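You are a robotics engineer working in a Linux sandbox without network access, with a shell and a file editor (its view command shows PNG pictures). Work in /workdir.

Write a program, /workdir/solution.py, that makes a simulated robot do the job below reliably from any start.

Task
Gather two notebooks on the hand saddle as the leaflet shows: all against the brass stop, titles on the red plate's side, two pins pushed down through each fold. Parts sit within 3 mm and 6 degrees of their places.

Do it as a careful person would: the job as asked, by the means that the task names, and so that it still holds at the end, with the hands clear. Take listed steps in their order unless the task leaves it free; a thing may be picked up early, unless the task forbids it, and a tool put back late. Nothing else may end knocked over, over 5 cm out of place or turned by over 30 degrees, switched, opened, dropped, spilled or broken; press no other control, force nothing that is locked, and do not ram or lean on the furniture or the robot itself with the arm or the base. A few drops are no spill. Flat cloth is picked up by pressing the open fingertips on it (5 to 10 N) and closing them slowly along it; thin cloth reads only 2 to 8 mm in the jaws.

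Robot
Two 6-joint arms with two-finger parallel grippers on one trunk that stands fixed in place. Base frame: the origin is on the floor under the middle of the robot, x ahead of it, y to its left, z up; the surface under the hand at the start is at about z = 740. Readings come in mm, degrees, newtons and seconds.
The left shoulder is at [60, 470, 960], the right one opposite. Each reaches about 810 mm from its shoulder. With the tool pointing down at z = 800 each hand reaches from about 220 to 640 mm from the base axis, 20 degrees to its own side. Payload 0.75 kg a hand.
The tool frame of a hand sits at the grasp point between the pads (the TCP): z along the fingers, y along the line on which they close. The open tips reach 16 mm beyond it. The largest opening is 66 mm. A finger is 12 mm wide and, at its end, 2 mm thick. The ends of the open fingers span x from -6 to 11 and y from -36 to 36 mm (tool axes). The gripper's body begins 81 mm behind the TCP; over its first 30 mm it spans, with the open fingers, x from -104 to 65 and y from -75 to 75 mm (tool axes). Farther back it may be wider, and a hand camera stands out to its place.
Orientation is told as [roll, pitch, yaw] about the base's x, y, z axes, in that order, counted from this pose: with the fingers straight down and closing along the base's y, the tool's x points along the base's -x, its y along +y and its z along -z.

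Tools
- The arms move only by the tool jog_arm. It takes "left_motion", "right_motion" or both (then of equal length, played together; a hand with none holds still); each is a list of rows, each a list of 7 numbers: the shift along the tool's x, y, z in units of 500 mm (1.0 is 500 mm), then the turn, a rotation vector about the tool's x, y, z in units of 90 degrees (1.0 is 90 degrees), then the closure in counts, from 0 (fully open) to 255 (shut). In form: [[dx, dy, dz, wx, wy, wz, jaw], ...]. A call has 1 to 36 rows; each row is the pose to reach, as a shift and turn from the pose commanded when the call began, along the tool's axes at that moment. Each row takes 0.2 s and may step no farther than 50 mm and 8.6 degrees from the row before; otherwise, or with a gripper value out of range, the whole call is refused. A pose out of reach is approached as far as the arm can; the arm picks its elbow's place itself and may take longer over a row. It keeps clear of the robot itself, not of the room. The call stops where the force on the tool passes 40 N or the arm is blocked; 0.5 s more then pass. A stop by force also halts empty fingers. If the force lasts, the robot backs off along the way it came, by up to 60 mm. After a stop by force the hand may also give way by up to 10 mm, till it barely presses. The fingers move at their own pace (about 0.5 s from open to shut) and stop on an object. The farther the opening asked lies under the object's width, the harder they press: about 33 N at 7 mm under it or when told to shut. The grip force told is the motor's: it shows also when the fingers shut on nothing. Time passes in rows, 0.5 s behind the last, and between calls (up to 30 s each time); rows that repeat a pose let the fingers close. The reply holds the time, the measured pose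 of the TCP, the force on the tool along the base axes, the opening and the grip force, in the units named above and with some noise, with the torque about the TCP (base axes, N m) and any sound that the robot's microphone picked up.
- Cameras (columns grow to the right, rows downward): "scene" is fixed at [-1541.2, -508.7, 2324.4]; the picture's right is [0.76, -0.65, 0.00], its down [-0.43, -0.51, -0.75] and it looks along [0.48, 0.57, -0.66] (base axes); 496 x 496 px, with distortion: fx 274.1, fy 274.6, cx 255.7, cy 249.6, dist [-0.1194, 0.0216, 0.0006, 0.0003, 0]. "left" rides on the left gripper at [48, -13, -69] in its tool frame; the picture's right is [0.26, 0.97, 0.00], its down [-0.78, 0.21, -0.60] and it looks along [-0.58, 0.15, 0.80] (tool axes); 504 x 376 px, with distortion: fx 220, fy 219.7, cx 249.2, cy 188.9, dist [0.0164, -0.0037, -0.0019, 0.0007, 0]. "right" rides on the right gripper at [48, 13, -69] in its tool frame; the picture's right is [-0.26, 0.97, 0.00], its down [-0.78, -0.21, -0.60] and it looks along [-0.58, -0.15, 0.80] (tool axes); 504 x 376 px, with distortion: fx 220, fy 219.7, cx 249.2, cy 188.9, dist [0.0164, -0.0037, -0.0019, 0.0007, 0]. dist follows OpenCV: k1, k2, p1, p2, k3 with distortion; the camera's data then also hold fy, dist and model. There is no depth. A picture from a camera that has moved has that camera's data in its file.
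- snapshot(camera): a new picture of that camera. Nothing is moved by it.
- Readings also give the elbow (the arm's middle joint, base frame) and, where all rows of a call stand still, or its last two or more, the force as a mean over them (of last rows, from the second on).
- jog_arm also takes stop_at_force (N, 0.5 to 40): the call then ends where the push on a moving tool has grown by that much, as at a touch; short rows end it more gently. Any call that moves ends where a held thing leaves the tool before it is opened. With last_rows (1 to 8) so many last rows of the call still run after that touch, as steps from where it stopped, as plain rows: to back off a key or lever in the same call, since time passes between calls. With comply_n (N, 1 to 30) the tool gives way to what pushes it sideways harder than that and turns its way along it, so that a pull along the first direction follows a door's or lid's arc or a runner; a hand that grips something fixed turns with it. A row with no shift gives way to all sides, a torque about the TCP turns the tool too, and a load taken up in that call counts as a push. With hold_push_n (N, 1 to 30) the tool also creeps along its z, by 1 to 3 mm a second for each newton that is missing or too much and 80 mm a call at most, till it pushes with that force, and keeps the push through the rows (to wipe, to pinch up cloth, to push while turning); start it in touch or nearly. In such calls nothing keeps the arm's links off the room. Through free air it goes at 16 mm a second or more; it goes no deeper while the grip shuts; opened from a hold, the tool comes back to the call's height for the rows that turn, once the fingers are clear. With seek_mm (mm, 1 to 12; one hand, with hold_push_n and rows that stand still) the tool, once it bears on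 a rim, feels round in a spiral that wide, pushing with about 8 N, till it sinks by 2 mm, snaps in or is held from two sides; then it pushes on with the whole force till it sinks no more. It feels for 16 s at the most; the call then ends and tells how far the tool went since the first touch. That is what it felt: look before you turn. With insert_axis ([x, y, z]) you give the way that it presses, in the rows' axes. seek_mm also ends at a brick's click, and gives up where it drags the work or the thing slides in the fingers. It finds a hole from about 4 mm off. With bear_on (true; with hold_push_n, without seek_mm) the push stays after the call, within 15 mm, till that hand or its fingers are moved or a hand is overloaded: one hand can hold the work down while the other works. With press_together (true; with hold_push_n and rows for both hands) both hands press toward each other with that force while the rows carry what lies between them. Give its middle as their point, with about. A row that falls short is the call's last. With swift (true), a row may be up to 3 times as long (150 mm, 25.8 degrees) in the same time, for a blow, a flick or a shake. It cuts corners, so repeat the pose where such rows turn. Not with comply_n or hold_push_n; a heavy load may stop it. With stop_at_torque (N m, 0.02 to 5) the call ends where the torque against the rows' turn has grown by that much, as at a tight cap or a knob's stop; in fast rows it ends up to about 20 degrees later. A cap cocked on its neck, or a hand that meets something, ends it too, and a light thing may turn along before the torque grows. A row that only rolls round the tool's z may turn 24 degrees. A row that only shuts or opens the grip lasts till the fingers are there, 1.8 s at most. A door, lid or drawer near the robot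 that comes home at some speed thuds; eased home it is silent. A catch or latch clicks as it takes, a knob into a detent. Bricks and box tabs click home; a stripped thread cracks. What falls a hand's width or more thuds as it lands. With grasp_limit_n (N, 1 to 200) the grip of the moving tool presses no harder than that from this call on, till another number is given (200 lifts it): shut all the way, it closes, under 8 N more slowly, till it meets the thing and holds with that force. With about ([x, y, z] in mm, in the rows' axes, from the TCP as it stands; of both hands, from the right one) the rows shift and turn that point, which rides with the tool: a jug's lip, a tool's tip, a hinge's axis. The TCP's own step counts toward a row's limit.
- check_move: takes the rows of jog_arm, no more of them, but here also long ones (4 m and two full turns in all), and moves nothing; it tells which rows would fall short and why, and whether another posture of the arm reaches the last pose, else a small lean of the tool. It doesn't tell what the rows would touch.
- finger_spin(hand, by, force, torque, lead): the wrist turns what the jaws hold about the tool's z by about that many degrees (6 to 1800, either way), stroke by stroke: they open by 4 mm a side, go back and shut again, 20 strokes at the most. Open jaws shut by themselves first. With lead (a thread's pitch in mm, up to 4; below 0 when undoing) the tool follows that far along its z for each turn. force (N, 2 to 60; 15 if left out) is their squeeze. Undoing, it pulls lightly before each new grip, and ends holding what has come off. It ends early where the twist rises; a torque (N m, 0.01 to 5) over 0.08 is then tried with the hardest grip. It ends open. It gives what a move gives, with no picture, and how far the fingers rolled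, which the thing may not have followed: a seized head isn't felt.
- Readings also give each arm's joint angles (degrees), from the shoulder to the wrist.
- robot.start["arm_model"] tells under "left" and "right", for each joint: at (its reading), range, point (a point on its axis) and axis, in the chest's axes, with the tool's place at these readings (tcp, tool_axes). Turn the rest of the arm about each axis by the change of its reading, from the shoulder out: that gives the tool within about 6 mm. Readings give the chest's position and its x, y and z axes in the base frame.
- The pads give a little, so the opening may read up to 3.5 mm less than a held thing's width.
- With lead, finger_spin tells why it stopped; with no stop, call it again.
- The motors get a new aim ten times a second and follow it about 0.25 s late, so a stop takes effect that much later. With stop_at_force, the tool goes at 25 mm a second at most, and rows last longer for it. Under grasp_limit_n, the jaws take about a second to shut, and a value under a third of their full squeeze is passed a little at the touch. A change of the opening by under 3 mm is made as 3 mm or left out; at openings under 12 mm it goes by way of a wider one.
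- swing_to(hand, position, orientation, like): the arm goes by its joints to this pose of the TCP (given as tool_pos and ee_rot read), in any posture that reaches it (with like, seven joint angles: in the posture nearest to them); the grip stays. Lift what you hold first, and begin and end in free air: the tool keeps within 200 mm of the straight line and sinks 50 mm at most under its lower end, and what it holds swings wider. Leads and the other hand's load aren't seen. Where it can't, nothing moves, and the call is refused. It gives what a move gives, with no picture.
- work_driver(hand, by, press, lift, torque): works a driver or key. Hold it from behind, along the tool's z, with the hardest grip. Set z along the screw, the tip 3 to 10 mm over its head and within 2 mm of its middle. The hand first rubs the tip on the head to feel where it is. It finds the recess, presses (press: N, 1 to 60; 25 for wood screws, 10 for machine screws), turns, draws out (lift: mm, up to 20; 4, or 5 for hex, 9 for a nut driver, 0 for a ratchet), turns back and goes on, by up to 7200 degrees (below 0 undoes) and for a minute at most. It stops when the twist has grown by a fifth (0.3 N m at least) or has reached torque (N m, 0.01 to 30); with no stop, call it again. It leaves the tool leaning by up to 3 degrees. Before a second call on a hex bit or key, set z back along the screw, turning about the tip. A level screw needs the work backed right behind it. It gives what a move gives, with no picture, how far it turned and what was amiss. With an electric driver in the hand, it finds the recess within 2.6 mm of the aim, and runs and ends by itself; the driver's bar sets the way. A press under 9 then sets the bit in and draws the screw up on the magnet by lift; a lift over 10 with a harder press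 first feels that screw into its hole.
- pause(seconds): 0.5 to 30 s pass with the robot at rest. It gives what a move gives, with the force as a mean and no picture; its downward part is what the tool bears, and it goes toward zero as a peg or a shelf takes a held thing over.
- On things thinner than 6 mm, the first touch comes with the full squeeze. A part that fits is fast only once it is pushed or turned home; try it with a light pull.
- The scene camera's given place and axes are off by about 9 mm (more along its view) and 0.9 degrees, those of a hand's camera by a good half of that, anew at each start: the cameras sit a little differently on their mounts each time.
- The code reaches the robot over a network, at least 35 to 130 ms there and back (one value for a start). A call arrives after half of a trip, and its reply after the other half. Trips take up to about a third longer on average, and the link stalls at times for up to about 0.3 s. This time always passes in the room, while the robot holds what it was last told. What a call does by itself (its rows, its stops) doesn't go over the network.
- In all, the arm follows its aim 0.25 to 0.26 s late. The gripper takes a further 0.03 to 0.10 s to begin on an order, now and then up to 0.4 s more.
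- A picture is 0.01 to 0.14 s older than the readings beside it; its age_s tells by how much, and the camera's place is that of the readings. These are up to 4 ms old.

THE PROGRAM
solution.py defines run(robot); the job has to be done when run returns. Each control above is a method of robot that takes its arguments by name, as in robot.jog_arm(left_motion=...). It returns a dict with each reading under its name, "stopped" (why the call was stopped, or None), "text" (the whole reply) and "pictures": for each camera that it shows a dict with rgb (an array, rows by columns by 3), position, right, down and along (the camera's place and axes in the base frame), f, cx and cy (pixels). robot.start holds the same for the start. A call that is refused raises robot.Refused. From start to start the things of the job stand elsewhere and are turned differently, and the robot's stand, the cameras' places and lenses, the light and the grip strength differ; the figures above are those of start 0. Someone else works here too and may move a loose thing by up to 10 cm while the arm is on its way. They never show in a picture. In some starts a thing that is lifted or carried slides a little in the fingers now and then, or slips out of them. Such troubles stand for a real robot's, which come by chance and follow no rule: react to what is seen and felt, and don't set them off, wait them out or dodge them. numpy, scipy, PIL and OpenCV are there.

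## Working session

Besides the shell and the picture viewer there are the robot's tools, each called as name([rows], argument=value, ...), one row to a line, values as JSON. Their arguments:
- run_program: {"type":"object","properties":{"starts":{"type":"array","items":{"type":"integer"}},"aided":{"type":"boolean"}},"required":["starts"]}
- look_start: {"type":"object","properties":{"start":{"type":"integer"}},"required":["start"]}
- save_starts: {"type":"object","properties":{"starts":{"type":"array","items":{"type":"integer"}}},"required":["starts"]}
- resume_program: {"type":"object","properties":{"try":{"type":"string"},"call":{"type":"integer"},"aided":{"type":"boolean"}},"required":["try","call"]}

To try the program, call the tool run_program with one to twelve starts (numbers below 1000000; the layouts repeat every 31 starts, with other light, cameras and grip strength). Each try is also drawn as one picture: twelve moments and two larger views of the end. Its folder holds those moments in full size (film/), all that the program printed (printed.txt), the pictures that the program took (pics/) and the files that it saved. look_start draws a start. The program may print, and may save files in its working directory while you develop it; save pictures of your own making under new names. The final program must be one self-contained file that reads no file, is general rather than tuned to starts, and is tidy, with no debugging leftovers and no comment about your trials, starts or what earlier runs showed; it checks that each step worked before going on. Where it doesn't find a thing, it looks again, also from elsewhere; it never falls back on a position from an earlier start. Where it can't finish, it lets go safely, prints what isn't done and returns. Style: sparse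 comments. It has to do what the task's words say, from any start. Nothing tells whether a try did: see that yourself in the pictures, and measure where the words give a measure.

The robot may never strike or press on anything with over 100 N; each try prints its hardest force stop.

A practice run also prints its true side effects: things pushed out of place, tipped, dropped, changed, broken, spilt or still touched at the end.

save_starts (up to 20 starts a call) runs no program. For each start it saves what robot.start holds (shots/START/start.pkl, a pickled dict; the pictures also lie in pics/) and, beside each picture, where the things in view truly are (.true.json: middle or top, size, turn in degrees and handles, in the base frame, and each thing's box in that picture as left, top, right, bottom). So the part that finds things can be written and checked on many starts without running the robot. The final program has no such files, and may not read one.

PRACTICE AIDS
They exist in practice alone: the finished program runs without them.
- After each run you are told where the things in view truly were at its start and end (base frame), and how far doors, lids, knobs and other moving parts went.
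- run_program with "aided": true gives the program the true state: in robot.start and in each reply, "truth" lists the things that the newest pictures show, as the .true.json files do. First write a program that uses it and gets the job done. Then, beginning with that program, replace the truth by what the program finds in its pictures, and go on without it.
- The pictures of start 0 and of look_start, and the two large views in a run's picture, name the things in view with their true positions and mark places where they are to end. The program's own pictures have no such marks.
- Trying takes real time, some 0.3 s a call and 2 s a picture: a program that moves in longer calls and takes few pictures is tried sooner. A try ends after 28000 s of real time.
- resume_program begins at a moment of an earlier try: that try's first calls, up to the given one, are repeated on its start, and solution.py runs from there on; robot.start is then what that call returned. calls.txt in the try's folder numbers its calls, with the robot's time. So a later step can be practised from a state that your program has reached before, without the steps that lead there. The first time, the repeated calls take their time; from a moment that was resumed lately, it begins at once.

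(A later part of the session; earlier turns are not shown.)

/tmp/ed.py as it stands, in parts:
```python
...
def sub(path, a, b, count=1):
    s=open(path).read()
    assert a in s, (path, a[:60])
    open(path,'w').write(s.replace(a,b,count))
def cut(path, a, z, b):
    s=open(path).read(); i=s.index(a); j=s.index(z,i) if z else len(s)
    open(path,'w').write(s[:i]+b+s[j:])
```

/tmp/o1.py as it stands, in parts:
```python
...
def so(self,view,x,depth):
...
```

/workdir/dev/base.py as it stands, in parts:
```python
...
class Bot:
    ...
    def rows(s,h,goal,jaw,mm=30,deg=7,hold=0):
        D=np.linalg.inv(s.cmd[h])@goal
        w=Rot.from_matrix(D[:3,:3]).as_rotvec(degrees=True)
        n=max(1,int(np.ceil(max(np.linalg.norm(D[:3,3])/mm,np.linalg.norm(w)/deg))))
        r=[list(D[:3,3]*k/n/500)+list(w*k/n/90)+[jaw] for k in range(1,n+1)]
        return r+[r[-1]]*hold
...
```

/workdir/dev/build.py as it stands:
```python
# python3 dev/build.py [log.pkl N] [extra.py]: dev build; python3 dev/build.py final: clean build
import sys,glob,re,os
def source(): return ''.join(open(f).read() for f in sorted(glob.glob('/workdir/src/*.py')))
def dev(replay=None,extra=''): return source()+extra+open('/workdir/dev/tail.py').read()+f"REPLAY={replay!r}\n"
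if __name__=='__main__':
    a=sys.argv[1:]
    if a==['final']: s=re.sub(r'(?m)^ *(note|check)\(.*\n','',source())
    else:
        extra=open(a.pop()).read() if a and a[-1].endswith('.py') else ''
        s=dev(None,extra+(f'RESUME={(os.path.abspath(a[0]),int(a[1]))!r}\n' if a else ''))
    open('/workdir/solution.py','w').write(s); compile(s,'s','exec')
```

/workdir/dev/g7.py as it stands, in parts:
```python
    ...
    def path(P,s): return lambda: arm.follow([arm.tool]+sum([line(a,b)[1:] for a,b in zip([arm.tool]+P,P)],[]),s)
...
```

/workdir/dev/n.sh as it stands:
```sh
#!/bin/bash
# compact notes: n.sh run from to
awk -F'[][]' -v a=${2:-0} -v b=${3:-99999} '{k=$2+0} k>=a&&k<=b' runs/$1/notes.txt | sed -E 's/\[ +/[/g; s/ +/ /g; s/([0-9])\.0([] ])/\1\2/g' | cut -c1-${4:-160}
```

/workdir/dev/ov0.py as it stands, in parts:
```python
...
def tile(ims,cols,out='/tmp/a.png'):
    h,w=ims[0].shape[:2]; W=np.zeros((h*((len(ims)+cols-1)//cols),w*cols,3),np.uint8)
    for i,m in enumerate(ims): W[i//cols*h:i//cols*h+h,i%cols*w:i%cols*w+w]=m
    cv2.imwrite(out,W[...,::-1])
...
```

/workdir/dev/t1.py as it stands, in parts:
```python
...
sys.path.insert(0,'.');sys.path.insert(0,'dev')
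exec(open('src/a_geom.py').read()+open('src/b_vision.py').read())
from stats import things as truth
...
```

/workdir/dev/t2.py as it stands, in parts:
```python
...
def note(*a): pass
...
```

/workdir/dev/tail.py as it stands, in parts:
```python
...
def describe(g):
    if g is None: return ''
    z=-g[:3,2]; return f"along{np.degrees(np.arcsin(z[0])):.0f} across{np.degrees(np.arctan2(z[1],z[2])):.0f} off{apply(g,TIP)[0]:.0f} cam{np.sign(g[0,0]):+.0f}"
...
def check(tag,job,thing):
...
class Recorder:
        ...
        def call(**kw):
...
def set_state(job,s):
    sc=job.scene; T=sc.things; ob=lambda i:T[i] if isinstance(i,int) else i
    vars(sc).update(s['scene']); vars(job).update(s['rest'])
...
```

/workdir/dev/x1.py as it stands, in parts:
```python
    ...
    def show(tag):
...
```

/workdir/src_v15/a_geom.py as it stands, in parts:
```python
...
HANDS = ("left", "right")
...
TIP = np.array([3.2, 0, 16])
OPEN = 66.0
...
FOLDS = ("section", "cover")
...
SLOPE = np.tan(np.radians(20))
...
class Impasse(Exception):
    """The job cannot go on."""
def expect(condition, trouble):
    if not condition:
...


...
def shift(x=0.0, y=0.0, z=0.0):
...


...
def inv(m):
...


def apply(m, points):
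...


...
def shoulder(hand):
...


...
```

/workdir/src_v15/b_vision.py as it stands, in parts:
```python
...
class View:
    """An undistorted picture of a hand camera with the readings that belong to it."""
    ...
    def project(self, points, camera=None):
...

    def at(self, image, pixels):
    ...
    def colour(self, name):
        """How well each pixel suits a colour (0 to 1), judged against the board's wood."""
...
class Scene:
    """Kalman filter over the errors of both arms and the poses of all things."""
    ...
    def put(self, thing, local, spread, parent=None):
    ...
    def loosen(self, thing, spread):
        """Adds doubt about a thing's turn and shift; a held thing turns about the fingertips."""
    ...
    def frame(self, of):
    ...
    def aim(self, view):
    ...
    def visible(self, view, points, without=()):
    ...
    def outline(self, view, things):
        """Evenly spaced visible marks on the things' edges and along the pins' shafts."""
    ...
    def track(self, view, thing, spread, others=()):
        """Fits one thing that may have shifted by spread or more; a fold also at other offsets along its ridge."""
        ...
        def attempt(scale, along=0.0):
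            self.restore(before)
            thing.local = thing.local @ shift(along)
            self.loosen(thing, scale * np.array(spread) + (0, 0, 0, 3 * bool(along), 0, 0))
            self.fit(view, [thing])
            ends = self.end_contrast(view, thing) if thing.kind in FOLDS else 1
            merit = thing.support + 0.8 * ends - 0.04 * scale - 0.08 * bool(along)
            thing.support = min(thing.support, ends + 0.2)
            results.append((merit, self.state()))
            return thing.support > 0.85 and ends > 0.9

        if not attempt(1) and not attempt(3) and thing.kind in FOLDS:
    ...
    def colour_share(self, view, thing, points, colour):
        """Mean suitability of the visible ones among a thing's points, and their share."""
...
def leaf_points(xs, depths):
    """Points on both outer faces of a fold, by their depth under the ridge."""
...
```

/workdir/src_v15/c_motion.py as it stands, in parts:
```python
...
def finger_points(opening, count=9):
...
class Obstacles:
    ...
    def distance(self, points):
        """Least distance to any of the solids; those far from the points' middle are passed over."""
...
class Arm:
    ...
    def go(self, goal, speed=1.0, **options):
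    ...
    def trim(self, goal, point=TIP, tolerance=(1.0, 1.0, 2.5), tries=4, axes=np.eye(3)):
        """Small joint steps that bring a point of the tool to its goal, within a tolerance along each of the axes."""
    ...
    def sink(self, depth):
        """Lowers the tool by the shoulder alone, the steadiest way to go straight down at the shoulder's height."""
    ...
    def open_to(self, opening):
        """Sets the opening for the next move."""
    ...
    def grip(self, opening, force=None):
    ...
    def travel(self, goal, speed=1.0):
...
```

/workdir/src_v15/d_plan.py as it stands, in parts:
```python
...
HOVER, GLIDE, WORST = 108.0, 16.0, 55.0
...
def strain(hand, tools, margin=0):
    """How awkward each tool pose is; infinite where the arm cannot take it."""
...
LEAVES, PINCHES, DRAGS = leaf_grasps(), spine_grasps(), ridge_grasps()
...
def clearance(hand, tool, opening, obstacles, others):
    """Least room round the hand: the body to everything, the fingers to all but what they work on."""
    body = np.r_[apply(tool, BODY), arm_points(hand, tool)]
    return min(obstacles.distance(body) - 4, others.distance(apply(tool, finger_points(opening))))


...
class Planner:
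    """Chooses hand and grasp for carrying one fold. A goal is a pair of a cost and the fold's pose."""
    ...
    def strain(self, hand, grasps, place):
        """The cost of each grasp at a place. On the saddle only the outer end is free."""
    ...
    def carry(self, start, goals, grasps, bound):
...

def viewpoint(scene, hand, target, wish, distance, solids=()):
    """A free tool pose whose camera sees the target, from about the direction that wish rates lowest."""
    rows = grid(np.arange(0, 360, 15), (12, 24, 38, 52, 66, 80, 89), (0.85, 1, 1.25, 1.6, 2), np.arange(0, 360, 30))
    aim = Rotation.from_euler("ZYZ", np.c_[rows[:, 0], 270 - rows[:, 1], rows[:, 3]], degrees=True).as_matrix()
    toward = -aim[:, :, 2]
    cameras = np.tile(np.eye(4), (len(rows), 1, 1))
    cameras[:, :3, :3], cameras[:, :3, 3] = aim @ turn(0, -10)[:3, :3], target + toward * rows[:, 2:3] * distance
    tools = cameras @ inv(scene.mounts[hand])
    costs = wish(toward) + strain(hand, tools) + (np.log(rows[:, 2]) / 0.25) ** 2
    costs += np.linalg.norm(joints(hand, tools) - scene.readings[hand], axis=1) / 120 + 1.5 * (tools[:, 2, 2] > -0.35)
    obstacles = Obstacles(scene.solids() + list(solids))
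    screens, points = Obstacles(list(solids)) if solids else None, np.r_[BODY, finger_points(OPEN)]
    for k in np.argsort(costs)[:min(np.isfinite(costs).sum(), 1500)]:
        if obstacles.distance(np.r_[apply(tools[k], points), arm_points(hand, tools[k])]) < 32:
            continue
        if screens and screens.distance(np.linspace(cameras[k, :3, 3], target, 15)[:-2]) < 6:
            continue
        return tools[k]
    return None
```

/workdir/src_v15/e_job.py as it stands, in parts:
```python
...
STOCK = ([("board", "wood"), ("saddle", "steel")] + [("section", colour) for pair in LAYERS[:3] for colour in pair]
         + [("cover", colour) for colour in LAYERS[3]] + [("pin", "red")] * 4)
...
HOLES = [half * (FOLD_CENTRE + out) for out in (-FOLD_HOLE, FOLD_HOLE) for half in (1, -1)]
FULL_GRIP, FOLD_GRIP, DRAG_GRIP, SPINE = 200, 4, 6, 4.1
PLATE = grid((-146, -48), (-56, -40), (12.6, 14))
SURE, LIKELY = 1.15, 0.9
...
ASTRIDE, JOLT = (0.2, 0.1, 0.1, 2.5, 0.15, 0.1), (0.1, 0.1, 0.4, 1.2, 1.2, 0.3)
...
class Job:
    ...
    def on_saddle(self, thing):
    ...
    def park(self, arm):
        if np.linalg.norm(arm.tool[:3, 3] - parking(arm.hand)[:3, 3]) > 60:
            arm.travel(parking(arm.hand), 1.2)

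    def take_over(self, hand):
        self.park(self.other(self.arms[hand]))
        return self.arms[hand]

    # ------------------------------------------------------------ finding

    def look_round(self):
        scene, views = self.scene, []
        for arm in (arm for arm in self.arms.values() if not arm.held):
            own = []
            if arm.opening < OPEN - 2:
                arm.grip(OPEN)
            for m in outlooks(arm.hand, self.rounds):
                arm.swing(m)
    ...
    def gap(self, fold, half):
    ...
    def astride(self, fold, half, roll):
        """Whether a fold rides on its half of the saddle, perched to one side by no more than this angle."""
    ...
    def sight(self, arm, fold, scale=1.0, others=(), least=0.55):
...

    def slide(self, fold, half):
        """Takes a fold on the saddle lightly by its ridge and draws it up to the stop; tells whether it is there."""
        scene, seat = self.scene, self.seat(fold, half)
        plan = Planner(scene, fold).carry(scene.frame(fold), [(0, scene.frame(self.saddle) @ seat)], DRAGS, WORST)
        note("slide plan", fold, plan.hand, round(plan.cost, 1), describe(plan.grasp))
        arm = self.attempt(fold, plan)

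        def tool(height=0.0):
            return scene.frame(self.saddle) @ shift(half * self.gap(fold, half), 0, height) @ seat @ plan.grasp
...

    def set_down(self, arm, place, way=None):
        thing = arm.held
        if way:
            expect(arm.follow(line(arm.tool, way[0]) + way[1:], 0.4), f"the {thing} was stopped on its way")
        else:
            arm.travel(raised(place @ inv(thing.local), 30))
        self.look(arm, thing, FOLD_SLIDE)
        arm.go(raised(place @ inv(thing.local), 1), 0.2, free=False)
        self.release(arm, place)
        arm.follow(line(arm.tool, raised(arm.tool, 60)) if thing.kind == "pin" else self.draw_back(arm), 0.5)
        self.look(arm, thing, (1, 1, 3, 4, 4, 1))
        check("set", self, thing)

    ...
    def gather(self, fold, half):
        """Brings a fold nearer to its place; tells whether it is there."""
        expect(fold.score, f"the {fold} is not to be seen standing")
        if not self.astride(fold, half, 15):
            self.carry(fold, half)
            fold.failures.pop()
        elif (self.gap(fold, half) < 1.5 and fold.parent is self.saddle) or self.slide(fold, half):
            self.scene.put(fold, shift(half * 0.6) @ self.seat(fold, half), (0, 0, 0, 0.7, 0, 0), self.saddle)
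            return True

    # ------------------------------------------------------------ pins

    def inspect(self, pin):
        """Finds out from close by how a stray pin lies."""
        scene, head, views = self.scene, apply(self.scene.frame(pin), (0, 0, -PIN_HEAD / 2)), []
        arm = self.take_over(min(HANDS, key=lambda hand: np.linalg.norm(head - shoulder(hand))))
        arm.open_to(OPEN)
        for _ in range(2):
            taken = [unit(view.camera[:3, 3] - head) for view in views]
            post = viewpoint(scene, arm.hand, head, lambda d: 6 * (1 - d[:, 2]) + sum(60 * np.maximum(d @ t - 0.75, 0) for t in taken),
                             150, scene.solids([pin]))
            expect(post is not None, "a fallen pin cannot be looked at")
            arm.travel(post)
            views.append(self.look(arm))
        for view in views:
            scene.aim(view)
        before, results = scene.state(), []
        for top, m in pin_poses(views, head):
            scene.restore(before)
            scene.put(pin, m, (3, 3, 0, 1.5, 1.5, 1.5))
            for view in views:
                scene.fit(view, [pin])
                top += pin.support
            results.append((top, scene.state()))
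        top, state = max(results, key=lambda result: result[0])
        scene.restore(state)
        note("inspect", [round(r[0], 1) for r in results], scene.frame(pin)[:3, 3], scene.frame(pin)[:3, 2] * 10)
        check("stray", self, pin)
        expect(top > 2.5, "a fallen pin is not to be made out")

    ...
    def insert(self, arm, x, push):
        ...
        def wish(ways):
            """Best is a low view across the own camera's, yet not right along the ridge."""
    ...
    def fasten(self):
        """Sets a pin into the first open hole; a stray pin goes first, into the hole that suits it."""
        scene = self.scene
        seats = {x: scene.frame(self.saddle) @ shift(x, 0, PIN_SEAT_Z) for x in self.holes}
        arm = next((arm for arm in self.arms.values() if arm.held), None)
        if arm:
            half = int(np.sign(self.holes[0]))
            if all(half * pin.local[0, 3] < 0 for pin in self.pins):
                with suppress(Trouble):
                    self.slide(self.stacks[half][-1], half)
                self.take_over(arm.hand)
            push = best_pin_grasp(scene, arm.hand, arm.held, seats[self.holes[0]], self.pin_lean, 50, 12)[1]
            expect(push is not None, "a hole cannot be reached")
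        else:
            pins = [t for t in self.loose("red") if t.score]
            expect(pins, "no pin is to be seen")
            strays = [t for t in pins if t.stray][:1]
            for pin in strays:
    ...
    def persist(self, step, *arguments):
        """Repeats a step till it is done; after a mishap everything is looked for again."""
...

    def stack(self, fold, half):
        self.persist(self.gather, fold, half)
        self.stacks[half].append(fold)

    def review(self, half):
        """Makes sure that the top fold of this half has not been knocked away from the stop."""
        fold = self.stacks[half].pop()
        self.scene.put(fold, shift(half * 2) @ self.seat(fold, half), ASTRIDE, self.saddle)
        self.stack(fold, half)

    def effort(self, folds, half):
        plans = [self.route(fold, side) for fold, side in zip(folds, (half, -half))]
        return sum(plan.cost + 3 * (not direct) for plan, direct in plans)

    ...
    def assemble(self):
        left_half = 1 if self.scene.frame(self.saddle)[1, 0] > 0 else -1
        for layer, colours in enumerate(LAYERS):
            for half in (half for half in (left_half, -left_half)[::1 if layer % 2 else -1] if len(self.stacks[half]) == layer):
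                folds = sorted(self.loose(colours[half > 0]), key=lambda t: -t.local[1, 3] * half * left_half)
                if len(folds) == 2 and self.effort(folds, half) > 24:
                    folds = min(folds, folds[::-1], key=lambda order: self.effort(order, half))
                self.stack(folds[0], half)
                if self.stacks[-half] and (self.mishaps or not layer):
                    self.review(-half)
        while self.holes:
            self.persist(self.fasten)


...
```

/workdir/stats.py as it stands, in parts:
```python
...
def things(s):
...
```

```bash
cd /workdir; dev/n.sh 056_start173 0 200 210 | grep -v '^\[[0-9]*\] held' | head -70
```

```text
[19] survey [2.5, 1.7, 1.5] [1.5, 1.7, 1.5, 1.6, 1.5, 1.6, 1.5, 1.5, 1.5, 1.5, 1.5, 1.5, 1.4]
[19] plan white section -1 right 9.1 True LEAF along-32 across20 off-69 cam+1 [-24 -0 -0 -102 -10.2 86.2]
[21] pick white sup0.92/53 S0.00/0 est[-269.3 65.5 37.6] rpy[11.6 0.7 -38.3] true[-269.4 68.5 36] y-39 t11
[23] pick white sup0.96/57 S0.00/0 est[-268.8 65.5 37.3] rpy[11.4 0.4 -38.3] true[-269.4 68.5 36] y-39 t11
[25] pick white sup1.00/60 S0.00/0 est[-269.2 65.8 37.1] rpy[11.3 0 -38.4] true[-269.4 68.5 36] y-39 t11
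[28] leaf 0.3 0
[33] saddle 93 0.8
[41] left white sup0.96/55 S0.77/122 est[-96.3 -0 84] rpy[0.1 0 0] true[-96.2 0.2 84] y0 t0
[41] slide plan white section left 12 along44 across12 off41 cam+1
[44] pick white sup1.00/40 S0.94/17 est[-92.6 0.1 84] rpy[0.1 0 0] true[-92.6 0.5 84] y0 t0
[46] pick white sup1.00/28 S0.98/124 est[-93.1 0 84] rpy[0.1 -0 -0] true[-92.6 0.5 84] y0 t0
[47] drag 12.9 [42.2 0.7 73.7]
[48] STOPPED stopped in row 10 (left hand): the held thing left the tool; the commanded pose is now the measured one
[49] drag 0 [65.1 4.6 92.2] 19.1 [-0.9 0.9 -0.8] [39.8 48.5 56.4 16.8 30.7 -38.7]
[52] pick white sup1.00/36 S0.82/60 est[-89.4 0.2 84.1] rpy[-0.1 0 -0] true[-90.4 0.5 84] y0 t0
[52] pushed gap 15.4
[54] pick white sup1.00/29 S0.98/133 est[-89.6 0.1 84.1] rpy[-0 0 -0.1] true[-90.4 0.5 84] y0 t0
[56] drag 6.3 [41.1 0.4 81.4]
[57] STOPPED stopped in row 9 (left hand): the held thing left the tool; the commanded pose is now the measured one
[58] drag 0 [61.9 4.2 92.5] 15.6 [8.3 -6.5 -0.4] [39.8 48.6 56 16.9 31.2 -38.5]
[61] pick white sup0.97/34 S0.96/53 est[-74.8 0.2 84] rpy[-0.1 -0 -0.1] true[-74.7 0.1 84] y0 t0
[61] pushed gap 0.8
[61] plan white section 1 left 3.1 True LEAF along32 across-20 off65 cam-1 [0 0 0 102 -0 48]
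[63] pick white sup0.90/49 S0.00/0 est[384.9 5.8 43.3] rpy[-0.1 -0.5 -28.5] true[383.9 2 43] y-29 t0
[65] pick white sup0.98/61 S0.00/0 est[384.8 6.5 43.1] rpy[-0.2 -0.4 -28.7] true[383.9 2 43] y-29 t0
[67] pick white sup0.98/61 S0.00/0 est[385.3 6.3 42.7] rpy[-0.5 -0.2 -28.6] true[383.9 2 43] y-29 t0
[68] leaf 0.3 0
[73] saddle 40 0.8
[81] left white sup1.00/45 S0.93/80 est[98 -0.1 84] rpy[0.1 -0 -0] true[97.1 -0.6 84] y0 t0
[81] slide plan white section left 0 along20 across-0 off-5 cam-1
[83] pick white sup1.00/61 S0.91/96 est[96.3 -0 84] rpy[0 -0 -0.1] true[95.7 -1.1 84] y0 t0
[85] pick white sup1.00/74 S0.72/96 est[96.3 -0 84] rpy[-0 0 -0.1] true[95.7 -1.1 84] y0 t0
[88] drag 8.7 [-4.3 -1.6 78.1]
[89] drag 8.1 [-33.6 -5.5 79.9] 22.3 [-11.5 10.4 2.7] [35.3 46.2 53.4 11.4 62.9 149.9]
[92] pick white sup1.00/61 S0.89/132 est[75 0 84] rpy[-0 0 -0] true[74.2 0.3 84] y0 t0
[92] pushed gap 1.0
[92] slide plan white section left 11.3 along44 across-0 off41 cam+1
[94] pick white sup1.00/35 S0.92/52 est[-75.2 -0 84] rpy[-0 -0 0] true[-75.6 -0.8 84] y0 t0
[96] pick white sup0.88/16 S0.95/106 est[-74.7 0 84] rpy[-0.1 -0 0] true[-75.6 -0.8 84] y0 t0
[99] drag 12.3 [41.6 -0.6 80.2]
[100] drag 12 [49 -0 88.3] 0.7 [18.5 -14.9 -2.3] [36.4 52.6 48.2 29.1 41.7 -41.6]
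[103] pick white sup1.00/34 S0.88/60 est[-88.2 0.3 84] rpy[-0.1 0 -0] true[-89 0.9 84] y0 t0
[103] pushed gap 14.2
[105] odd white0.00/22
[105] pick white sup1.00/23 S0.96/108 est[-87.9 0.3 84] rpy[-0.1 -0.1 0] true[-89 0.9 84] y0 t0
[106] drag 7.2 [38.9 -0.6 80.3]
[107] STOPPED stopped in row 9 (left hand): the held thing left the tool; the commanded pose is now the measured one
[108] drag 0 [59.9 1.4 91.8] 13.9 [-5.5 3.3 -1.5] [36.5 52.2 48.6 29.8 41.1 -42]
[111] pick white sup1.00/34 S0.96/55 est[-76.3 0.1 84] rpy[-0 0 -0] true[-76.9 0.1 84] y0 t0
[111] pushed gap 2.3
[113] odd white0.00/36
[113] pick white sup0.00/0 S0.97/105 est[-76.2 0.1 84] rpy[-0.1 -0 -0] true[-76.9 0.1 84] y0 t0
[113] TROUBLE the white section is not where it was
[135] survey [2.5, 2.5, 2.5] [1.5, 1.7, 1.5, 1.7, 1.5, 1.6, 1.5, 1.5, 1.4, 1.5, 1.5, 1.5, 1.5]
[135] slide plan white section right 11.9 along-12 across30 off-10 cam+1
[137] pick white sup0.73/67 S0.85/138 est[-78.5 1.7 86.9] rpy[-0.4 0.1 -0.2] true[-76.9 0.1 84] y0 t0
[139] pick white sup0.97/80 S0.92/64 est[-78.1 1.3 87] rpy[-1.2 0.4 -0.1] true[-76.9 0.1 84] y0 t0
[141] drag 5.7 [-9.4 -2.1 79.7]
[142] STOPPED stopped in row 5 (right hand): the held thing left the tool; the commanded pose is now the measured one
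[143] drag 0 [-4.5 -4.1 83.3] 4.4 [-3.8 -2.4 -2.4] [33.3 54.9 39.5 13.1 55.5 90.2]
[146] pick white sup1.00/65 S0.81/114 est[-77 0.1 84] rpy[-0.1 -0 -0] true[-76.9 -1.2 84] y0 t0
[146] pushed gap 3.0
[148] pick white sup0.97/77 S0.77/107 est[-77.3 0.2 83.9] rpy[-0.1 0 0] true[-76.9 -1.2 84] y0 t0
[152] drag 3 [-10.3 -2.8 85.3]
[153] drag 3 [-5.5 -2.7 85.5] 3.3 [-13.4 -12.3 1.8] [33.6 55.1 39.4 11.9 55.4 91.2]
[156] pick white sup1.00/63 S0.82/113 est[-74.6 0 84] rpy[-0 0 0] true[-74.7 -1.2 84] y0 t0
[156] pushed gap 0.7
[156] plan yellow section 1 left 7.7 False SPINE along-20 across4 off5 cam-1 [0 0 -28.5 246.7 -142.4 -0.7]
[159] pick yellow sup1.00/41 S0.00/0 est[226.1 -183.3 43.1] rpy[-0 0 -59.8] true[228.1 -180.2 43] y-59 t0
[161] pick yellow sup1.00/51 S0.00/0 est[226.3 -183.3 43.1] rpy[-0.1 0.1 -59.9] true[228.1 -180.2 43] y-59 t0
```

```bash
sleep 45; cd /workdir; cat /tmp/ds/*.log | wc -l; cat > dev/dl.py <<'EOF'
# loads the dumped looks with the current src
import sys,os,glob,pickle; sys.path[:0]=['/workdir','/workdir/dev']
import build, numpy as np, cv2
G={}; exec(build.dev(None),G); G['note']=lambda *a:None
globals().update({k:v for k,v in G.items() if not k.startswith('__') and k not in('run',)})
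class Fake(G['Job']):
    def __init__(s):
        s.scene=Scene(STOCK); s.board,s.saddle,*s.parts=s.scene.things; s.arms={h:type('A',(),{})() for h in HANDS}; s.mishaps=[]
G['REC']=type('R',(),dict(start=None,log=[],r=None))()
def load(d,which='after'):
    job=Fake(); set_state(job,copy.deepcopy(d[which])); v=View.__new__(View); vars(v).update(copy.deepcopy(d['view'])); v.image=v.image.astype(np.float32); v.maps={}
    soft=cv2.GaussianBlur(v.image,(0,0),1.0)+8; v.tone=100*np.log(np.dstack([soft[...,0]/soft[...,1],soft[...,2]/soft[...,1],soft.max(2)]))
    job.scene.aim(v); t=job.scene.things[d['thing']]
    return job,job.scene,v,t,int(np.sign(job.on_saddle(t)[0,3]))
def data(pat='*'):
    for f in sorted(glob.glob(f'/tmp/ds/{pat}.pkl')): yield from pickle.load(open(f,'rb'))
def overlay(sc,v,t,label,scale=1):
    im=cv2.resize(v.image.clip(0,255).astype(np.uint8),None,fx=scale,fy=scale,interpolation=cv2.INTER_CUBIC)
    for a in v.project(sc.outline(v,[t]).points): cv2.circle(im,tuple(((a+.5)*scale*16-8).astype(int)),18,(255,0,255),-1,cv2.LINE_AA,4)
    im=np.ascontiguousarray(im[::-1,::-1]); cv2.putText(im,label,(5,20),0,.55,(255,255,0),2); return im
EOF
cat > /tmp/k1.py <<'EOF'
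import sys; sys.path[:0]=['/workdir/dev']
from dl import *
n=0
for d in data():
    if d['true'] is None: continue
    job,sc,v,t,half=load(d); est=job.gap(t,half); true=abs(d['true'][0])-74; n+=1
    if abs(est-true)>2.2: print(d['run'],d['call'],t.colour,'est %.1f true %.1f'%(est,true),'sup %.2f/%d'%(t.support,t.samples),len(d['others']),d['true'][1:])
print(n)
EOF
OMP_NUM_THREADS=1 timeout 500 python3 /tmp/k1.py
```

```text
23
055_start123 426 teal est 1.2 true 6.0 sup 0.75/56 4 [ 0.6 97.0]
055_start131 365 teal est 1.2 true 5.1 sup 0.90/50 2 [ 0.2 96.0]
055_start132 179 yellow est 4.7 true 8.0 sup 1.00/45 0 [ 0.0 88.0]
055_start132 188 yellow est 3.9 true 7.0 sup 1.00/43 1 [ 0.0 88.0]
055_start133 549 teal est 6.2 true 0.7 sup 0.89/63 0 [-0.5 96.0]
056_start136 239 yellow est 3.5 true 0.0 sup 1.00/47 0 [ 0.3 88.0]
056_start136 241 yellow est 2.7 true 0.0 sup 1.00/59 0 [ 0.3 88.0]
056_start136 248 yellow est 2.5 true 0.0 sup 1.00/49 1 [ 0.3 88.0]
056_start136 250 yellow est 2.5 true 0.0 sup 0.98/60 0 [ 0.3 88.0]
056_start136 257 yellow est 2.5 true 0.0 sup 1.00/48 1 [ 0.3 88.0]
056_start136 259 yellow est 2.3 true 0.0 sup 1.00/60 0 [ 0.3 88.0]
056_start136 266 yellow est 2.5 true 0.0 sup 1.00/48 1 [ 0.3 88.0]
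056_start136 268 yellow est 2.3 true 0.0 sup 1.00/60 0 [ 0.3 88.0]
056_start136 276 yellow est 2.5 true 0.0 sup 1.00/47 1 [ 0.3 88.0]
056_start136 285 yellow est 2.6 true 0.0 sup 1.00/48 1 [ 0.3 88.0]
056_start136 289 yellow est 2.4 true 0.0 sup 1.00/59 0 [ 0.3 88.0]
056_start136 297 yellow est 2.3 true 0.0 sup 1.00/58 0 [ 0.3 88.0]
056_start139 196 yellow est 4.5 true 7.3 sup 1.00/45 0 [-0.5 88.0]
056_start139 198 yellow est 5.1 true 7.3 sup 1.00/59 0 [-0.5 88.0]
056_start139 204 yellow est 3.5 true 6.3 sup 1.00/43 1 [-0.2 88.0]
056_start139 212 yellow est 3.4 true 6.3 sup 1.00/43 1 [-0.2 88.0]
056_start139 221 yellow est 3.4 true 6.3 sup 1.00/43 1 [-0.2 88.0]
056_start139 286 yellow est 2.2 true 19.9 sup 0.91/54 4 [ 0.6 89.0]
056_start140 354 teal est 1.1 true 4.0 sup 0.76/55 4 [-0.7 97.0]
056_start140 356 teal est 1.6 true 4.0 sup 0.76/75 0 [-0.7 97.0]
056_start160 324 yellow est 5.5 true 14.1 sup 0.98/47 3 [-0.4 88.0]
056_start160 326 yellow est 7.8 true 14.1 sup 1.00/62 0 [-0.4 88.0]
056_start160 514 purple est 1.3 true 25.3 sup 0.68/56 4 [-0.7 97.0]
056_start161 87 white est -0.5 true 1.7 sup 1.00/61 0 [-0.3 84.0]
056_start161 140 yellow est 2.2 true 28.4 sup 0.75/61 4 [ 0.7 88.0]
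056_start169 86 white est 2.8 true 11.4 sup 0.95/38 3 [ 0.9 84.0]
056_start169 88 white est 3.2 true 11.4 sup 0.95/42 0 [ 0.9 84.0]
056_start169 414 yellow est -1.1 true 28.7 sup 0.98/43 4 [-0.5 88.0]
056_start169 654 blue est 33.4 true 30.8 sup 0.97/73 0 [-0.2 92.0]
056_start169 684 blue est 25.5 true 28.7 sup 1.00/52 4 [ 0.5 92.0]
056_start172 86 white est -2.8 true 1.1 sup 1.00/51 0 [ 0.1 84.0]
056_start172 189 yellow est 30.4 true 28.1 sup 0.97/58 0 [-0.3 88.0]
056_start173 419 purple est 3.9 true 1.6 sup 0.92/76 0 [ 0.8 97.0]
850
```

```bash
cd /workdir; cat > dev/dv.py <<'EOF'
# python3 dev/dv.py scale cols crop RUN call... : overlays of dumped looks (fold magenta, saddle green), cropped round the stop
import sys; sys.path[:0]=['/workdir/dev']
from dl import *; from ov0 import tile
a=sys.argv; scale,cols,crop=float(a[1]),int(a[2]),int(a[3]); ims=[]
for x in a[4:]:
    if 'start' in x: D={d['call']:d for d in data(x)}; name=x; continue
    d=D[int(x)]; job,sc,v,t,half=load(d)
    im=v.image.clip(0,255).astype(np.uint8); o=np.zeros(2,int)
    if crop:
        o=np.clip(v.project(apply(sc.frame(job.saddle),(half*20,0,100))).astype(int)-crop//2,0,v.size-crop); im=im[o[1]:o[1]+crop,o[0]:o[0]+crop]
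    im=cv2.resize(im,None,fx=scale,fy=scale,interpolation=cv2.INTER_CUBIC)
    for th,col in((t,(255,0,255)),(job.saddle,(0,255,0))):
        for p in v.project(sc.outline(v,[th]).points)-o: cv2.circle(im,tuple(((p+.5)*scale*16-8).astype(int)),18,col,-1,cv2.LINE_AA,4)
    im=np.ascontiguousarray(im[::-1,::-1]); cv2.putText(im,f"{name[9:]}@{x} {job.gap(t,half):.1f}/{abs(d['true'][0])-74:.1f}",(5,20),0,.55,(255,0,0),2); ims.append(im)
tile(ims,cols)
EOF
OMP_NUM_THREADS=1 python3 dev/dv.py 1.3 3 0 056_start136 239 241 056_start139 196 198 056_start160 324 326 056_start169 86 88 414
```

```text
(no output)
```

View /tmp/a.png

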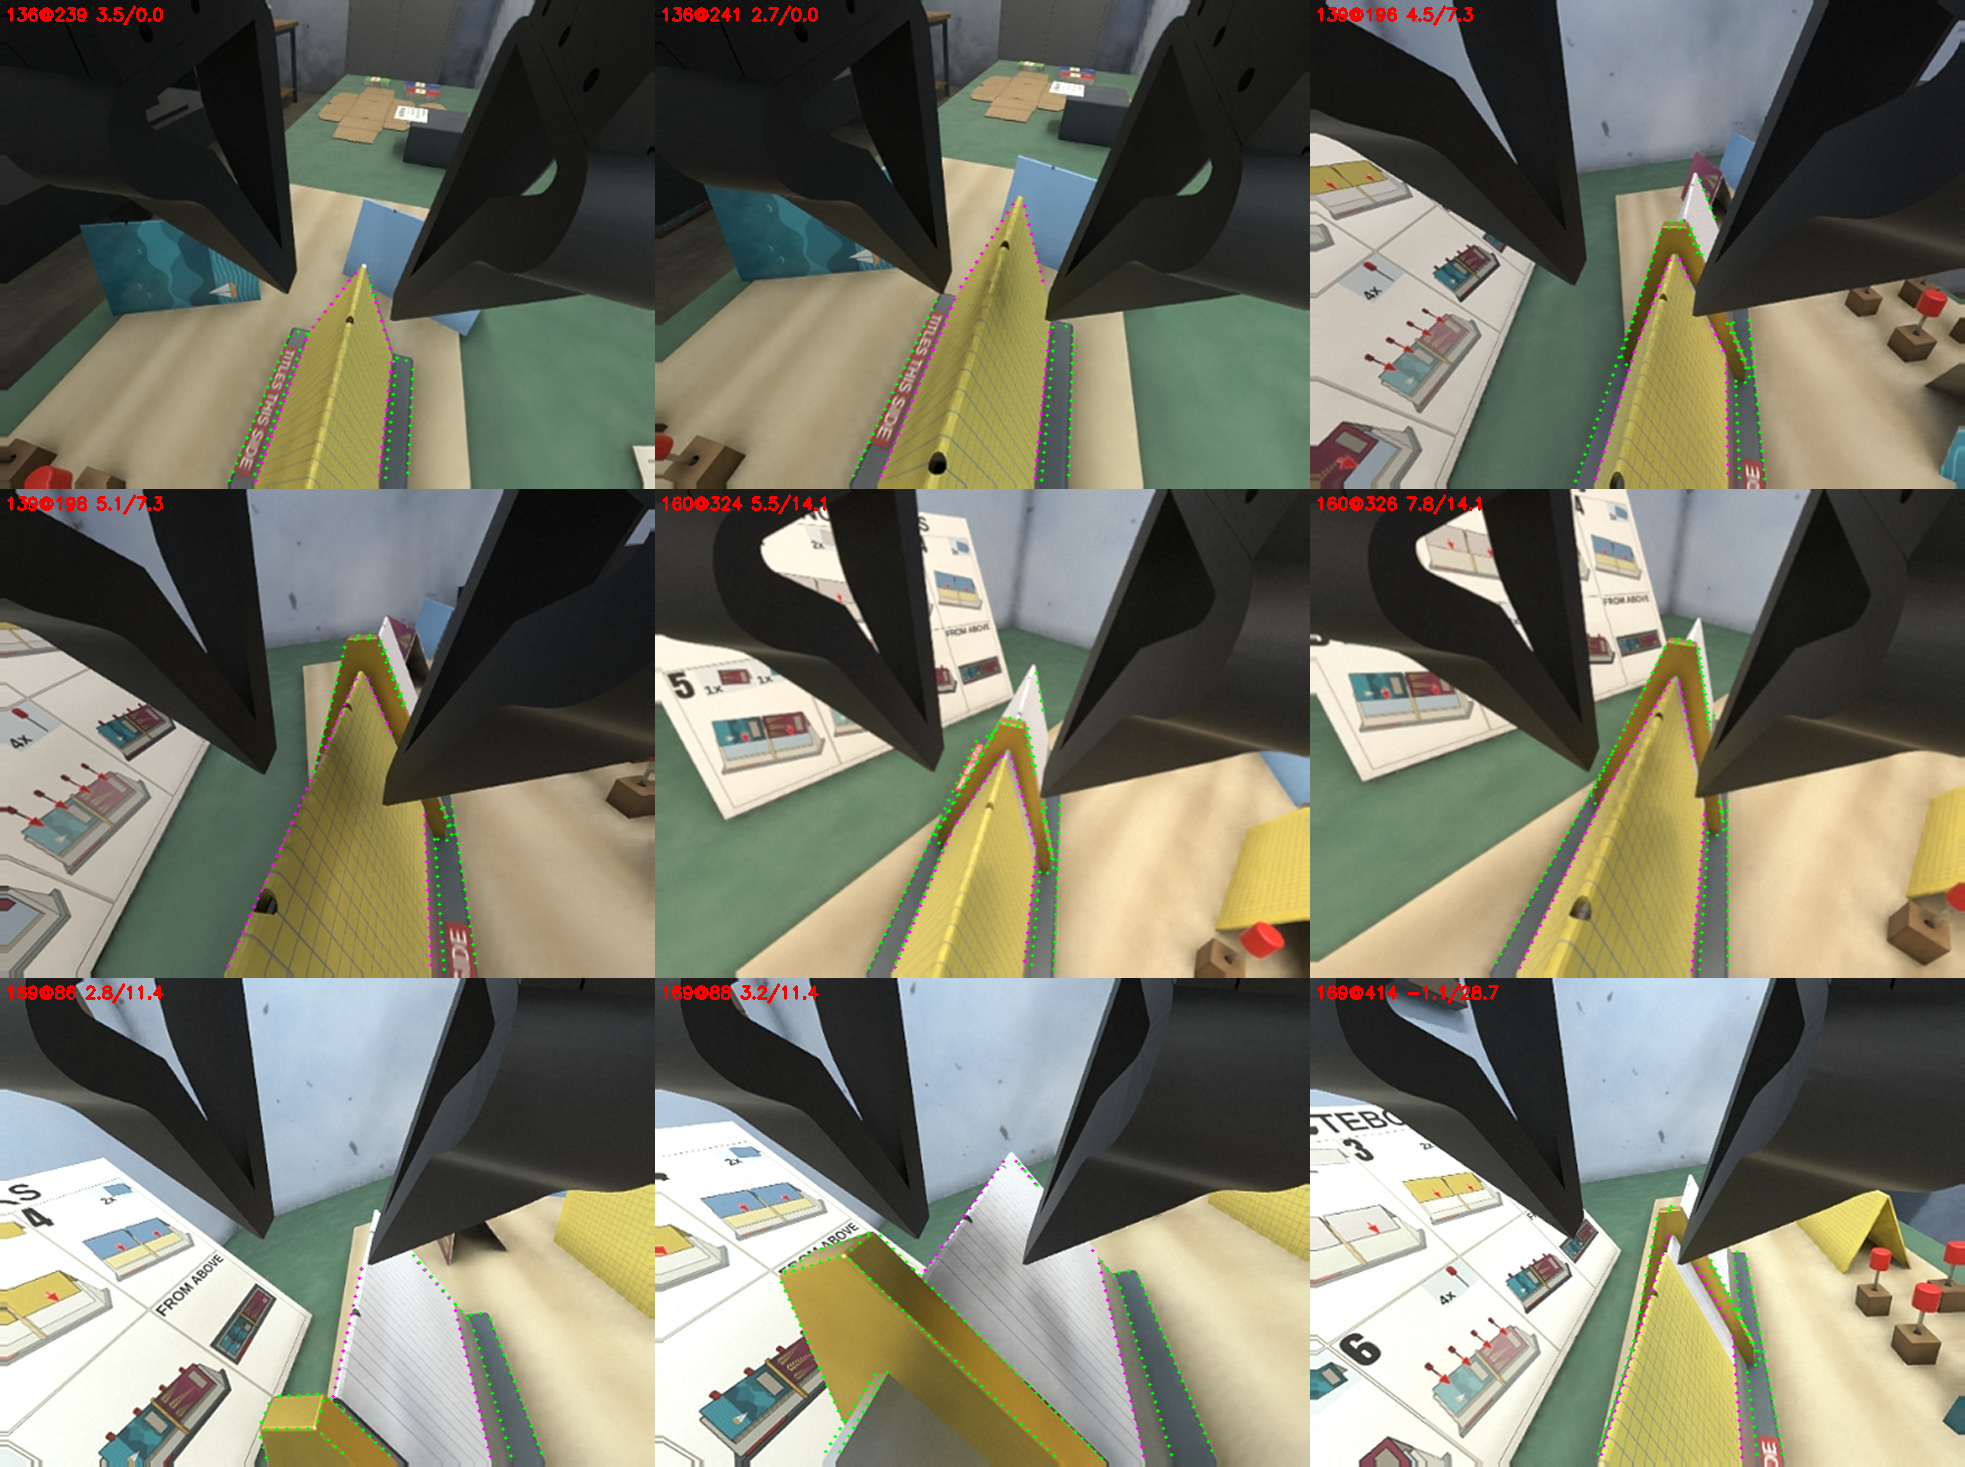

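```bash
cd /workdir; cat > /tmp/e1.py <<'EOF'
import sys; sys.path.insert(0,'/workdir/dev')
from ed import *
V,P,J='src/b_vision.py','src/d_plan.py','src/e_job.py'
sub(V,'''            merit = thing.support + 0.8 * ends - 0.04 * scale - 0.08 * bool(along)
''','''            merit = thing.support + 0.8 * ends - 0.04 * scale - 0.08 * bool(along)
            if thing.kind in FOLDS and thing.parent is self.things[1]:
                shown, share = self.colour_share(view, thing, leaf_points((-68, -65, 65, 68), np.arange(6, 82, 5)), thing.colour)
                merit += 0.6 * (shown * share + 0.02) / (share + 0.025)
''')
sub(P,'''    return min(obstacles.distance(body) - 4, others.distance(apply(tool, finger_points(opening))))''',
'''    fingers = np.r_[finger_points(opening), finger_points(opening / 3)]
    return min(obstacles.distance(body) - 4, others.distance(apply(tool, fingers)))''')
sub(P,'''def viewpoint(scene, hand, target, wish, distance, solids=()):
    """A free tool pose whose camera sees the target, from about the direction that wish rates lowest."""''',
'''def viewpoint(scene, hand, target, wish, distance, solids=(), span=(0, 0, 0)):
    """A free tool pose whose camera sees the target from about the direction that wish rates lowest, with span across its picture."""''')
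sub(P,'''    costs = wish(toward) + strain(hand, tools) + (np.log(rows[:, 2]) / 0.25) ** 2
''','''    costs = wish(toward) + strain(hand, tools) + (np.log(rows[:, 2]) / 0.25) ** 2 + ((span @ aim * (0, 2.5, 5)) ** 2).sum(1)
''')
cut(J,'    def slide(self, fold, half):','    def set_down(','''    def slide(self, fold, half, force):
        """Takes a fold on the saddle lightly by its ridge and draws it toward the stop; gives the arm that did so."""
        scene, seat = self.scene, self.seat(fold, half)
        plan = Planner(scene, fold).carry(scene.frame(fold), [(0, scene.frame(self.saddle) @ seat)], DRAGS, WORST)
        note("slide plan", fold, plan.hand, round(plan.cost, 1), describe(plan.grasp))
        arm = self.attempt(fold, plan)

        def tool(height=0.0):
            return scene.frame(self.saddle) @ shift(half * self.gap(fold, half), 0, height) @ seat @ plan.grasp

        arm.open_to(DRAGS.opening)
        arm.travel(tool(45))
        self.sight(arm, fold)
        expect(arm.go(tool(), 0.3), f"the way to the {fold} is blocked")
        self.sight(arm, fold)
        arm.trim(tool(), tolerance=(1.5, 1.5, 2.5))
        arm.grip(0, force)
        if 2 < arm.opening < DRAG_WIDTH - 2.5:
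            note("shallow", arm.opening)
            deeper = (DRAG_WIDTH - arm.opening) / (2 * SLOPE)
            arm.grip(DRAGS.opening)
            arm.sink(deeper)
            arm.grip(0, force)
        note("drag", arm.opening, apply(inv(scene.frame(fold)) @ arm.tool, TIP))
        way = max(self.gap(fold, half), 0) + 11
        arm.go(shift(*-half * way * scene.frame(self.saddle)[:3, 0]) @ arm.tool, 0.15, free=False)
        note("drag", arm.opening, apply(inv(scene.frame(fold)) @ arm.tool, TIP), round(way - 11, 1), arm.force, arm.q)
        arm.grip(DRAGS.opening)
        scene.put(fold, seat, np.zeros(6), self.saddle)
        scene.loosen(self.saddle, (0, 0, 0.5, 3, 1, 0))
        arm.go(tool(45), 0.4)
        return arm

    def oversee(self, arm, fold, half):
        """Looks at both top folds from the side; from along the ridge their gaps to the stop hardly show."""
        scene, saddle = self.scene, self.scene.frame(self.saddle)
        post = viewpoint(scene, arm.hand, apply(saddle, (half * 15, 0, 95)), lambda ways: ((ways[:, 2] - 0.75) / 0.25) ** 2,
                         175, span=saddle[:3, 0])
        expect(post is not None, "the stop cannot be looked at")
        arm.open_to(OPEN)
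        arm.travel(post)
        tops = [(fold, half)] + [(top, -half) for top in self.stacks[-half][-1:]]
        for top, side in tops:
            scene.put(top, shift(side * 0.5) @ self.seat(top, side), (0, 0, 0, 1.5, 0, 0), self.saddle)
        gaps = np.arange(7, 60, 8)
        view = self.sight(arm, fold, others=half * fold.local[0, 0] * gaps)
        for top, side in tops[1:]:
            scene.track(view, top, ASTRIDE, side * top.local[0, 0] * gaps)
            check("other", self, top)
        note("side", [round(self.gap(*top), 1) for top in tops], apply(inv(saddle), view.camera[:3, 3]))

    def seated(self, fold, half, gap):
        return self.gap(fold, half) < gap and self.astride(fold, half, 3.5) and (fold.support > 0.5 or fold.samples < 20)

    def align(self, fold, half):
        """Brings a fold on the saddle up to the stop; tells whether it is there."""
        for attempt in range(6):
            if attempt or not self.seated(fold, half, 1.5):
                arm = self.slide(fold, half, DRAG_GRIP + 1.5 * attempt)
            else:
                arm = self.nearest_free(self.scene.frame(self.saddle)[:3, 3])
            self.oversee(arm, fold, half)
            if self.seated(fold, half, min(1.4 + 0.3 * attempt, SNUG)):
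                return True

''')
sub(J,'''    # ------------------------------------------------------------ finding
''','''    def nearest_free(self, place):
        free = [hand for hand, arm in self.arms.items() if not arm.held]
        return self.take_over(min(free, key=lambda hand: np.linalg.norm(place - shoulder(hand))))

    # ------------------------------------------------------------ finding
''')
sub(J,"arm = self.take_over(min(HANDS, key=lambda hand: np.linalg.norm(head - shoulder(hand))))","arm = self.nearest_free(head)")
sub(J,"FULL_GRIP, FOLD_GRIP, DRAG_GRIP, SPINE = 200, 4, 6, 4.1\n","FULL_GRIP, FOLD_GRIP, DRAG_GRIP = 200, 4, 6\nSPINE, DRAG_WIDTH = 4.1, 10.0  # openings that tell a good hold\nSNUG = 2.3  # the widest gap between a fold and the stop\n")
cut(J,'''        if not self.astride(fold, half, 15):
            self.carry''','''    # ------------------------------------------------------------ pins''','''        if self.astride(fold, half, 15):
            return self.align(fold, half)
        self.carry(fold, half)
        fold.failures.pop()

''')
sub(J,"self.slide(self.stacks[half][-1], half)","self.align(self.stacks[half][-1], half)")
cut(J,'    def stack(self, fold, half):','    def effort(','''    def stack(self, fold, half):
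        """Adds a fold to its half; if that shifts the top fold of the other half, this is put right again."""
        for _ in range(5):
            self.persist(self.gather, fold, half)
            self.stacks[half].append(fold)
            half = -half
            if not self.stacks[half] or self.seated(self.stacks[half][-1], half, SNUG + 0.2):
                return
            fold = self.stacks[half].pop()
        raise Impasse("the folds do not stay at the stop")

''')
sub(J,'''                if self.stacks[-half] and (self.mishaps or not layer):
                    self.review(-half)
''','')
EOF
cat dev/ed.py; python3 /tmp/e1.py; grep -n "blue_end" src/*.py
cat > /tmp/k2.py <<'EOF'
import sys; sys.path[:0]=['/workdir/dev']
from dl import *
n=0
for d in data(sys.argv[1]):
    if d['true'] is None: continue
    job,sc,v,t,half=load(d); old=job.gap(t,half); true=abs(d['true'][0])-74
    if not len(d['others']) and abs(old-true)<2.2: continue
    job,sc,v,t,half=load(d,'before'); sc.track(v,t,d['spread'],d['others']); est=job.gap(t,half); n+=1
    if abs(est-old)>1: print(d['run'],d['call'],t.colour,'old %.1f new %.1f true %.1f'%(old,est,true),'sup %.2f/%d'%(t.support,t.samples),len(d['others']),flush=True)
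print(n)
EOF
export OMP_NUM_THREADS=1 OPENBLAS_NUM_THREADS=1; (timeout 500 python3 /tmp/k2.py '055*' > /tmp/o1 2>&1 & timeout 500 python3 /tmp/k2.py '056*' > /tmp/o2 2>&1; wait); cat /tmp/o1 /tmp/o2
```

```text
import re
def sub(path, a, b, count=1):
    s=open(path).read()
    assert a in s, (path, a[:60])
    open(path,'w').write(s.replace(a,b,count))
def cut(path, a, z, b):
    s=open(path).read(); i=s.index(a); j=s.index(z,i) if z else len(s)
    open(path,'w').write(s[:i]+b+s[j:])
src/b_vision.py:496:    def blue_end(self, view, cover):
055_start121 274 teal old 31.7 new 1.3 true 32.0 sup 0.72/60 5
055_start131 358 teal old 13.3 new 1.1 true 13.1 sup 0.82/50 5
055_start158 454 purple old 0.1 new 1.2 true 0.0 sup 0.79/58 4
149
056_start139 204 yellow old 3.5 new 7.3 true 6.3 sup 1.00/43 1
056_start139 286 yellow old 2.2 new 20.0 true 19.9 sup 0.80/51 4
056_start160 324 yellow old 5.5 new 16.2 true 14.1 sup 0.93/45 3
056_start160 514 purple old 1.3 new 26.5 true 25.3 sup 0.73/49 4
056_start161 140 yellow old 2.2 new 28.3 true 28.4 sup 0.50/54 4
056_start169 414 yellow old -1.1 new 30.2 true 28.7 sup 1.00/45 4
056_start169 513 yellow old 18.2 new 16.9 true 17.7 sup 1.00/48 3
056_start169 684 blue old 25.5 new 29.0 true 28.7 sup 0.96/51 4
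056_start169 885 purple old 5.1 new 6.6 true 5.6 sup 1.00/35 4
181
```

```bash
cd /workdir; cat > /tmp/k3.py <<'EOF'
import sys; sys.path[:0]=['/workdir/dev']
from dl import *
for d in data():
    if d['true'] is None or d['call']-d['start']>3: continue
    job,sc,v,t,half=load(d); true=abs(d['true'][0])-74
    if t.colour!='teal' or true<12 or abs(job.gap(t,half)-true)>2: continue
    o=f"{d['run'][9:]}@{d['call']}"
    for xs in ((73,76,79),(68,65),(-68,-65)):
        P=apply(sc.frame(t),leaf_points(xs,np.arange(6,82,5))); P=P[sc.visible(v,P,[t] if xs[0]>70 else ())] if xs[0]<70 else P[sc.visible(v,P)]
        if len(P)<4: o+=' | -'; continue
        px=v.project(P); T=v.at(v.tone,px)-v.wood
        o+=f" | {np.percentile(T,20,axis=0).round().astype(int)}{np.percentile(T,80,axis=0).round().astype(int)} t{v.at(v.colour('teal'),px).mean():.1f} b{v.at(v.colour('blue'),px).mean():.1f}"
    print(o)
EOF
OMP_NUM_THREADS=1 timeout 500 python3 /tmp/k3.py
```

```text
120@283 | [-36  36 -21][-29  37  -7] t0.5 b1.0 | [-37  15 -75][-19  24 -43] t0.9 b0.0 | [-50  12 -47][-16  23 -22] t0.7 b0.0
121@267 | [-33  36 -20][-28  38 -12] t0.5 b1.0 | [-45  13 -75][-15  23 -41] t0.8 b0.0 | [-42  11 -40][-12  21 -26] t0.6 b0.0
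122@305 | [-35  37 -25][-31  38 -20] t0.7 b1.0 | [-29  14 -75][-19  22 -56] t0.9 b0.0 | [-33  13 -42][-18  20 -34] t0.8 b0.0
123@418 | [-32  37 -24][-28  37 -17] t0.6 b1.0 | [-34  13 -77][-17  22 -50] t0.8 b0.0 | [-50  13 -45][-14  23 -30] t0.7 b0.0
126@272 | [-32  36 -12][-28  38  -6] t0.4 b1.0 | [-39  14 -68][-16  23 -42] t0.8 b0.0 | [-44  12 -39][-13  22 -27] t0.6 b0.0
128@333 | [-35  37 -22][-30  38  -9] t0.8 b1.0 | [-33  16 -73][-20  26 -45] t0.9 b0.1 | [-36  14 -43][-16  22 -28] t0.7 b0.1
131@351 | [-34  37 -22][-30  38 -10] t0.5 b1.0 | [-44  14 -77][-18  23 -44] t0.9 b0.0 | [-43  13 -44][-16  21 -29] t0.7 b0.0
132@346 | [-35  36 -15][-30  39  -5] t0.6 b1.0 | [-43  16 -70][-19  26 -42] t0.9 b0.1 | [-67  12 -49][-16  28 -29] t0.7 b0.0
133@430 | [-34  35  -9][-30  37  -3] t0.4 b1.0 | [-68  15 -68][-17  26 -44] t0.8 b0.0 | [-36  10 -33][-10  20 -25] t0.5 b0.0
134@393 | [-34  35 -19][-28  37  -7] t0.8 b1.0 | [-32  18 -63][-23  26 -43] t0.9 b0.2 | [-43  17 -36][-25  23 -26] t0.9 b0.0
156@382 | [-33  33 -13][-31  37  -7] t0.9 b1.0 | [-46  17 -61][-24  26 -45] t1.0 b0.2 | [-67  18 -41][-27  26 -24] t1.0 b0.0
158@416 | [-36  36  -6][-32  38  13] t0.4 b1.0 | [-44  17 -61][-23  26 -30] t0.9 b0.1 | [-56  15 -30][-23  25 -12] t0.9 b0.0
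135@367 | [-36  35 -20][-29  40  -4] t0.8 b1.0 | [-66  15 -79][-22  27 -47] t0.9 b0.0 | [-38  13 -46][-20  25 -24] t0.9 b0.2
136@396 | [-35  35 -20][-30  38  -9] t0.6 b1.0 | [-33  12 -63][-18  22 -53] t0.9 b0.0 | [-51  12 -36][-19  26 -27] t0.8 b0.0
137@410 | [-32  35  -5][-29  38   2] t0.6 b1.0 | [-26  14 -50][-19  21 -36] t0.8 b0.0 | [-61  16 -29][-23  26 -20] t0.9 b0.0
139@420 | [-36  36 -14][-30  38  -4] t0.5 b1.0 | [-63  19 -74][-27  27 -56] t1.0 b0.0 | [-68  19 -43][-35  26 -28] t1.0 b0.0
140@346 | [-36  37 -20][-31  40 -12] t0.6 b1.0 | [-39  15 -75][-18  25 -47] t0.9 b0.0 | [-40  11 -42][-16  19 -28] t0.7 b0.0
160@558 | [-26  22 -74][-18  33 -40] t1.0 b0.5 | [-33  14 -74][-27  19 -70] t1.0 b0.0 | [-49  13 -46][-20  18 -30] t0.8 b0.0
161@295 | [-27  30 -16][-23  34   0] t0.6 b0.9 | [-30  17 -46][-17  24 -33] t0.8 b0.2 | [-69  22 -39][-55  27 -29] t1.0 b0.0
169@796 | [-29  33 -16][-27  35   0] t0.7 b1.0 | [-39  18 -63][-26  25 -45] t1.0 b0.2 | [-68  20 -41][-47  27 -32] t1.0 b0.0
172@299 | [-34  33 -16][-27  36  -7] t0.7 b1.0 | [-56  16 -69][-18  27 -40] t0.8 b0.1 | [-74  13 -39][-18  28 -25] t0.8 b0.0
173@468 | [-29  16 -90][-21  29 -65] t1.0 b0.2 | [-30  14 -77][-19  16 -59] t0.9 b0.0 | [-54  14 -49][-26  19 -37] t0.9 b0.0
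```

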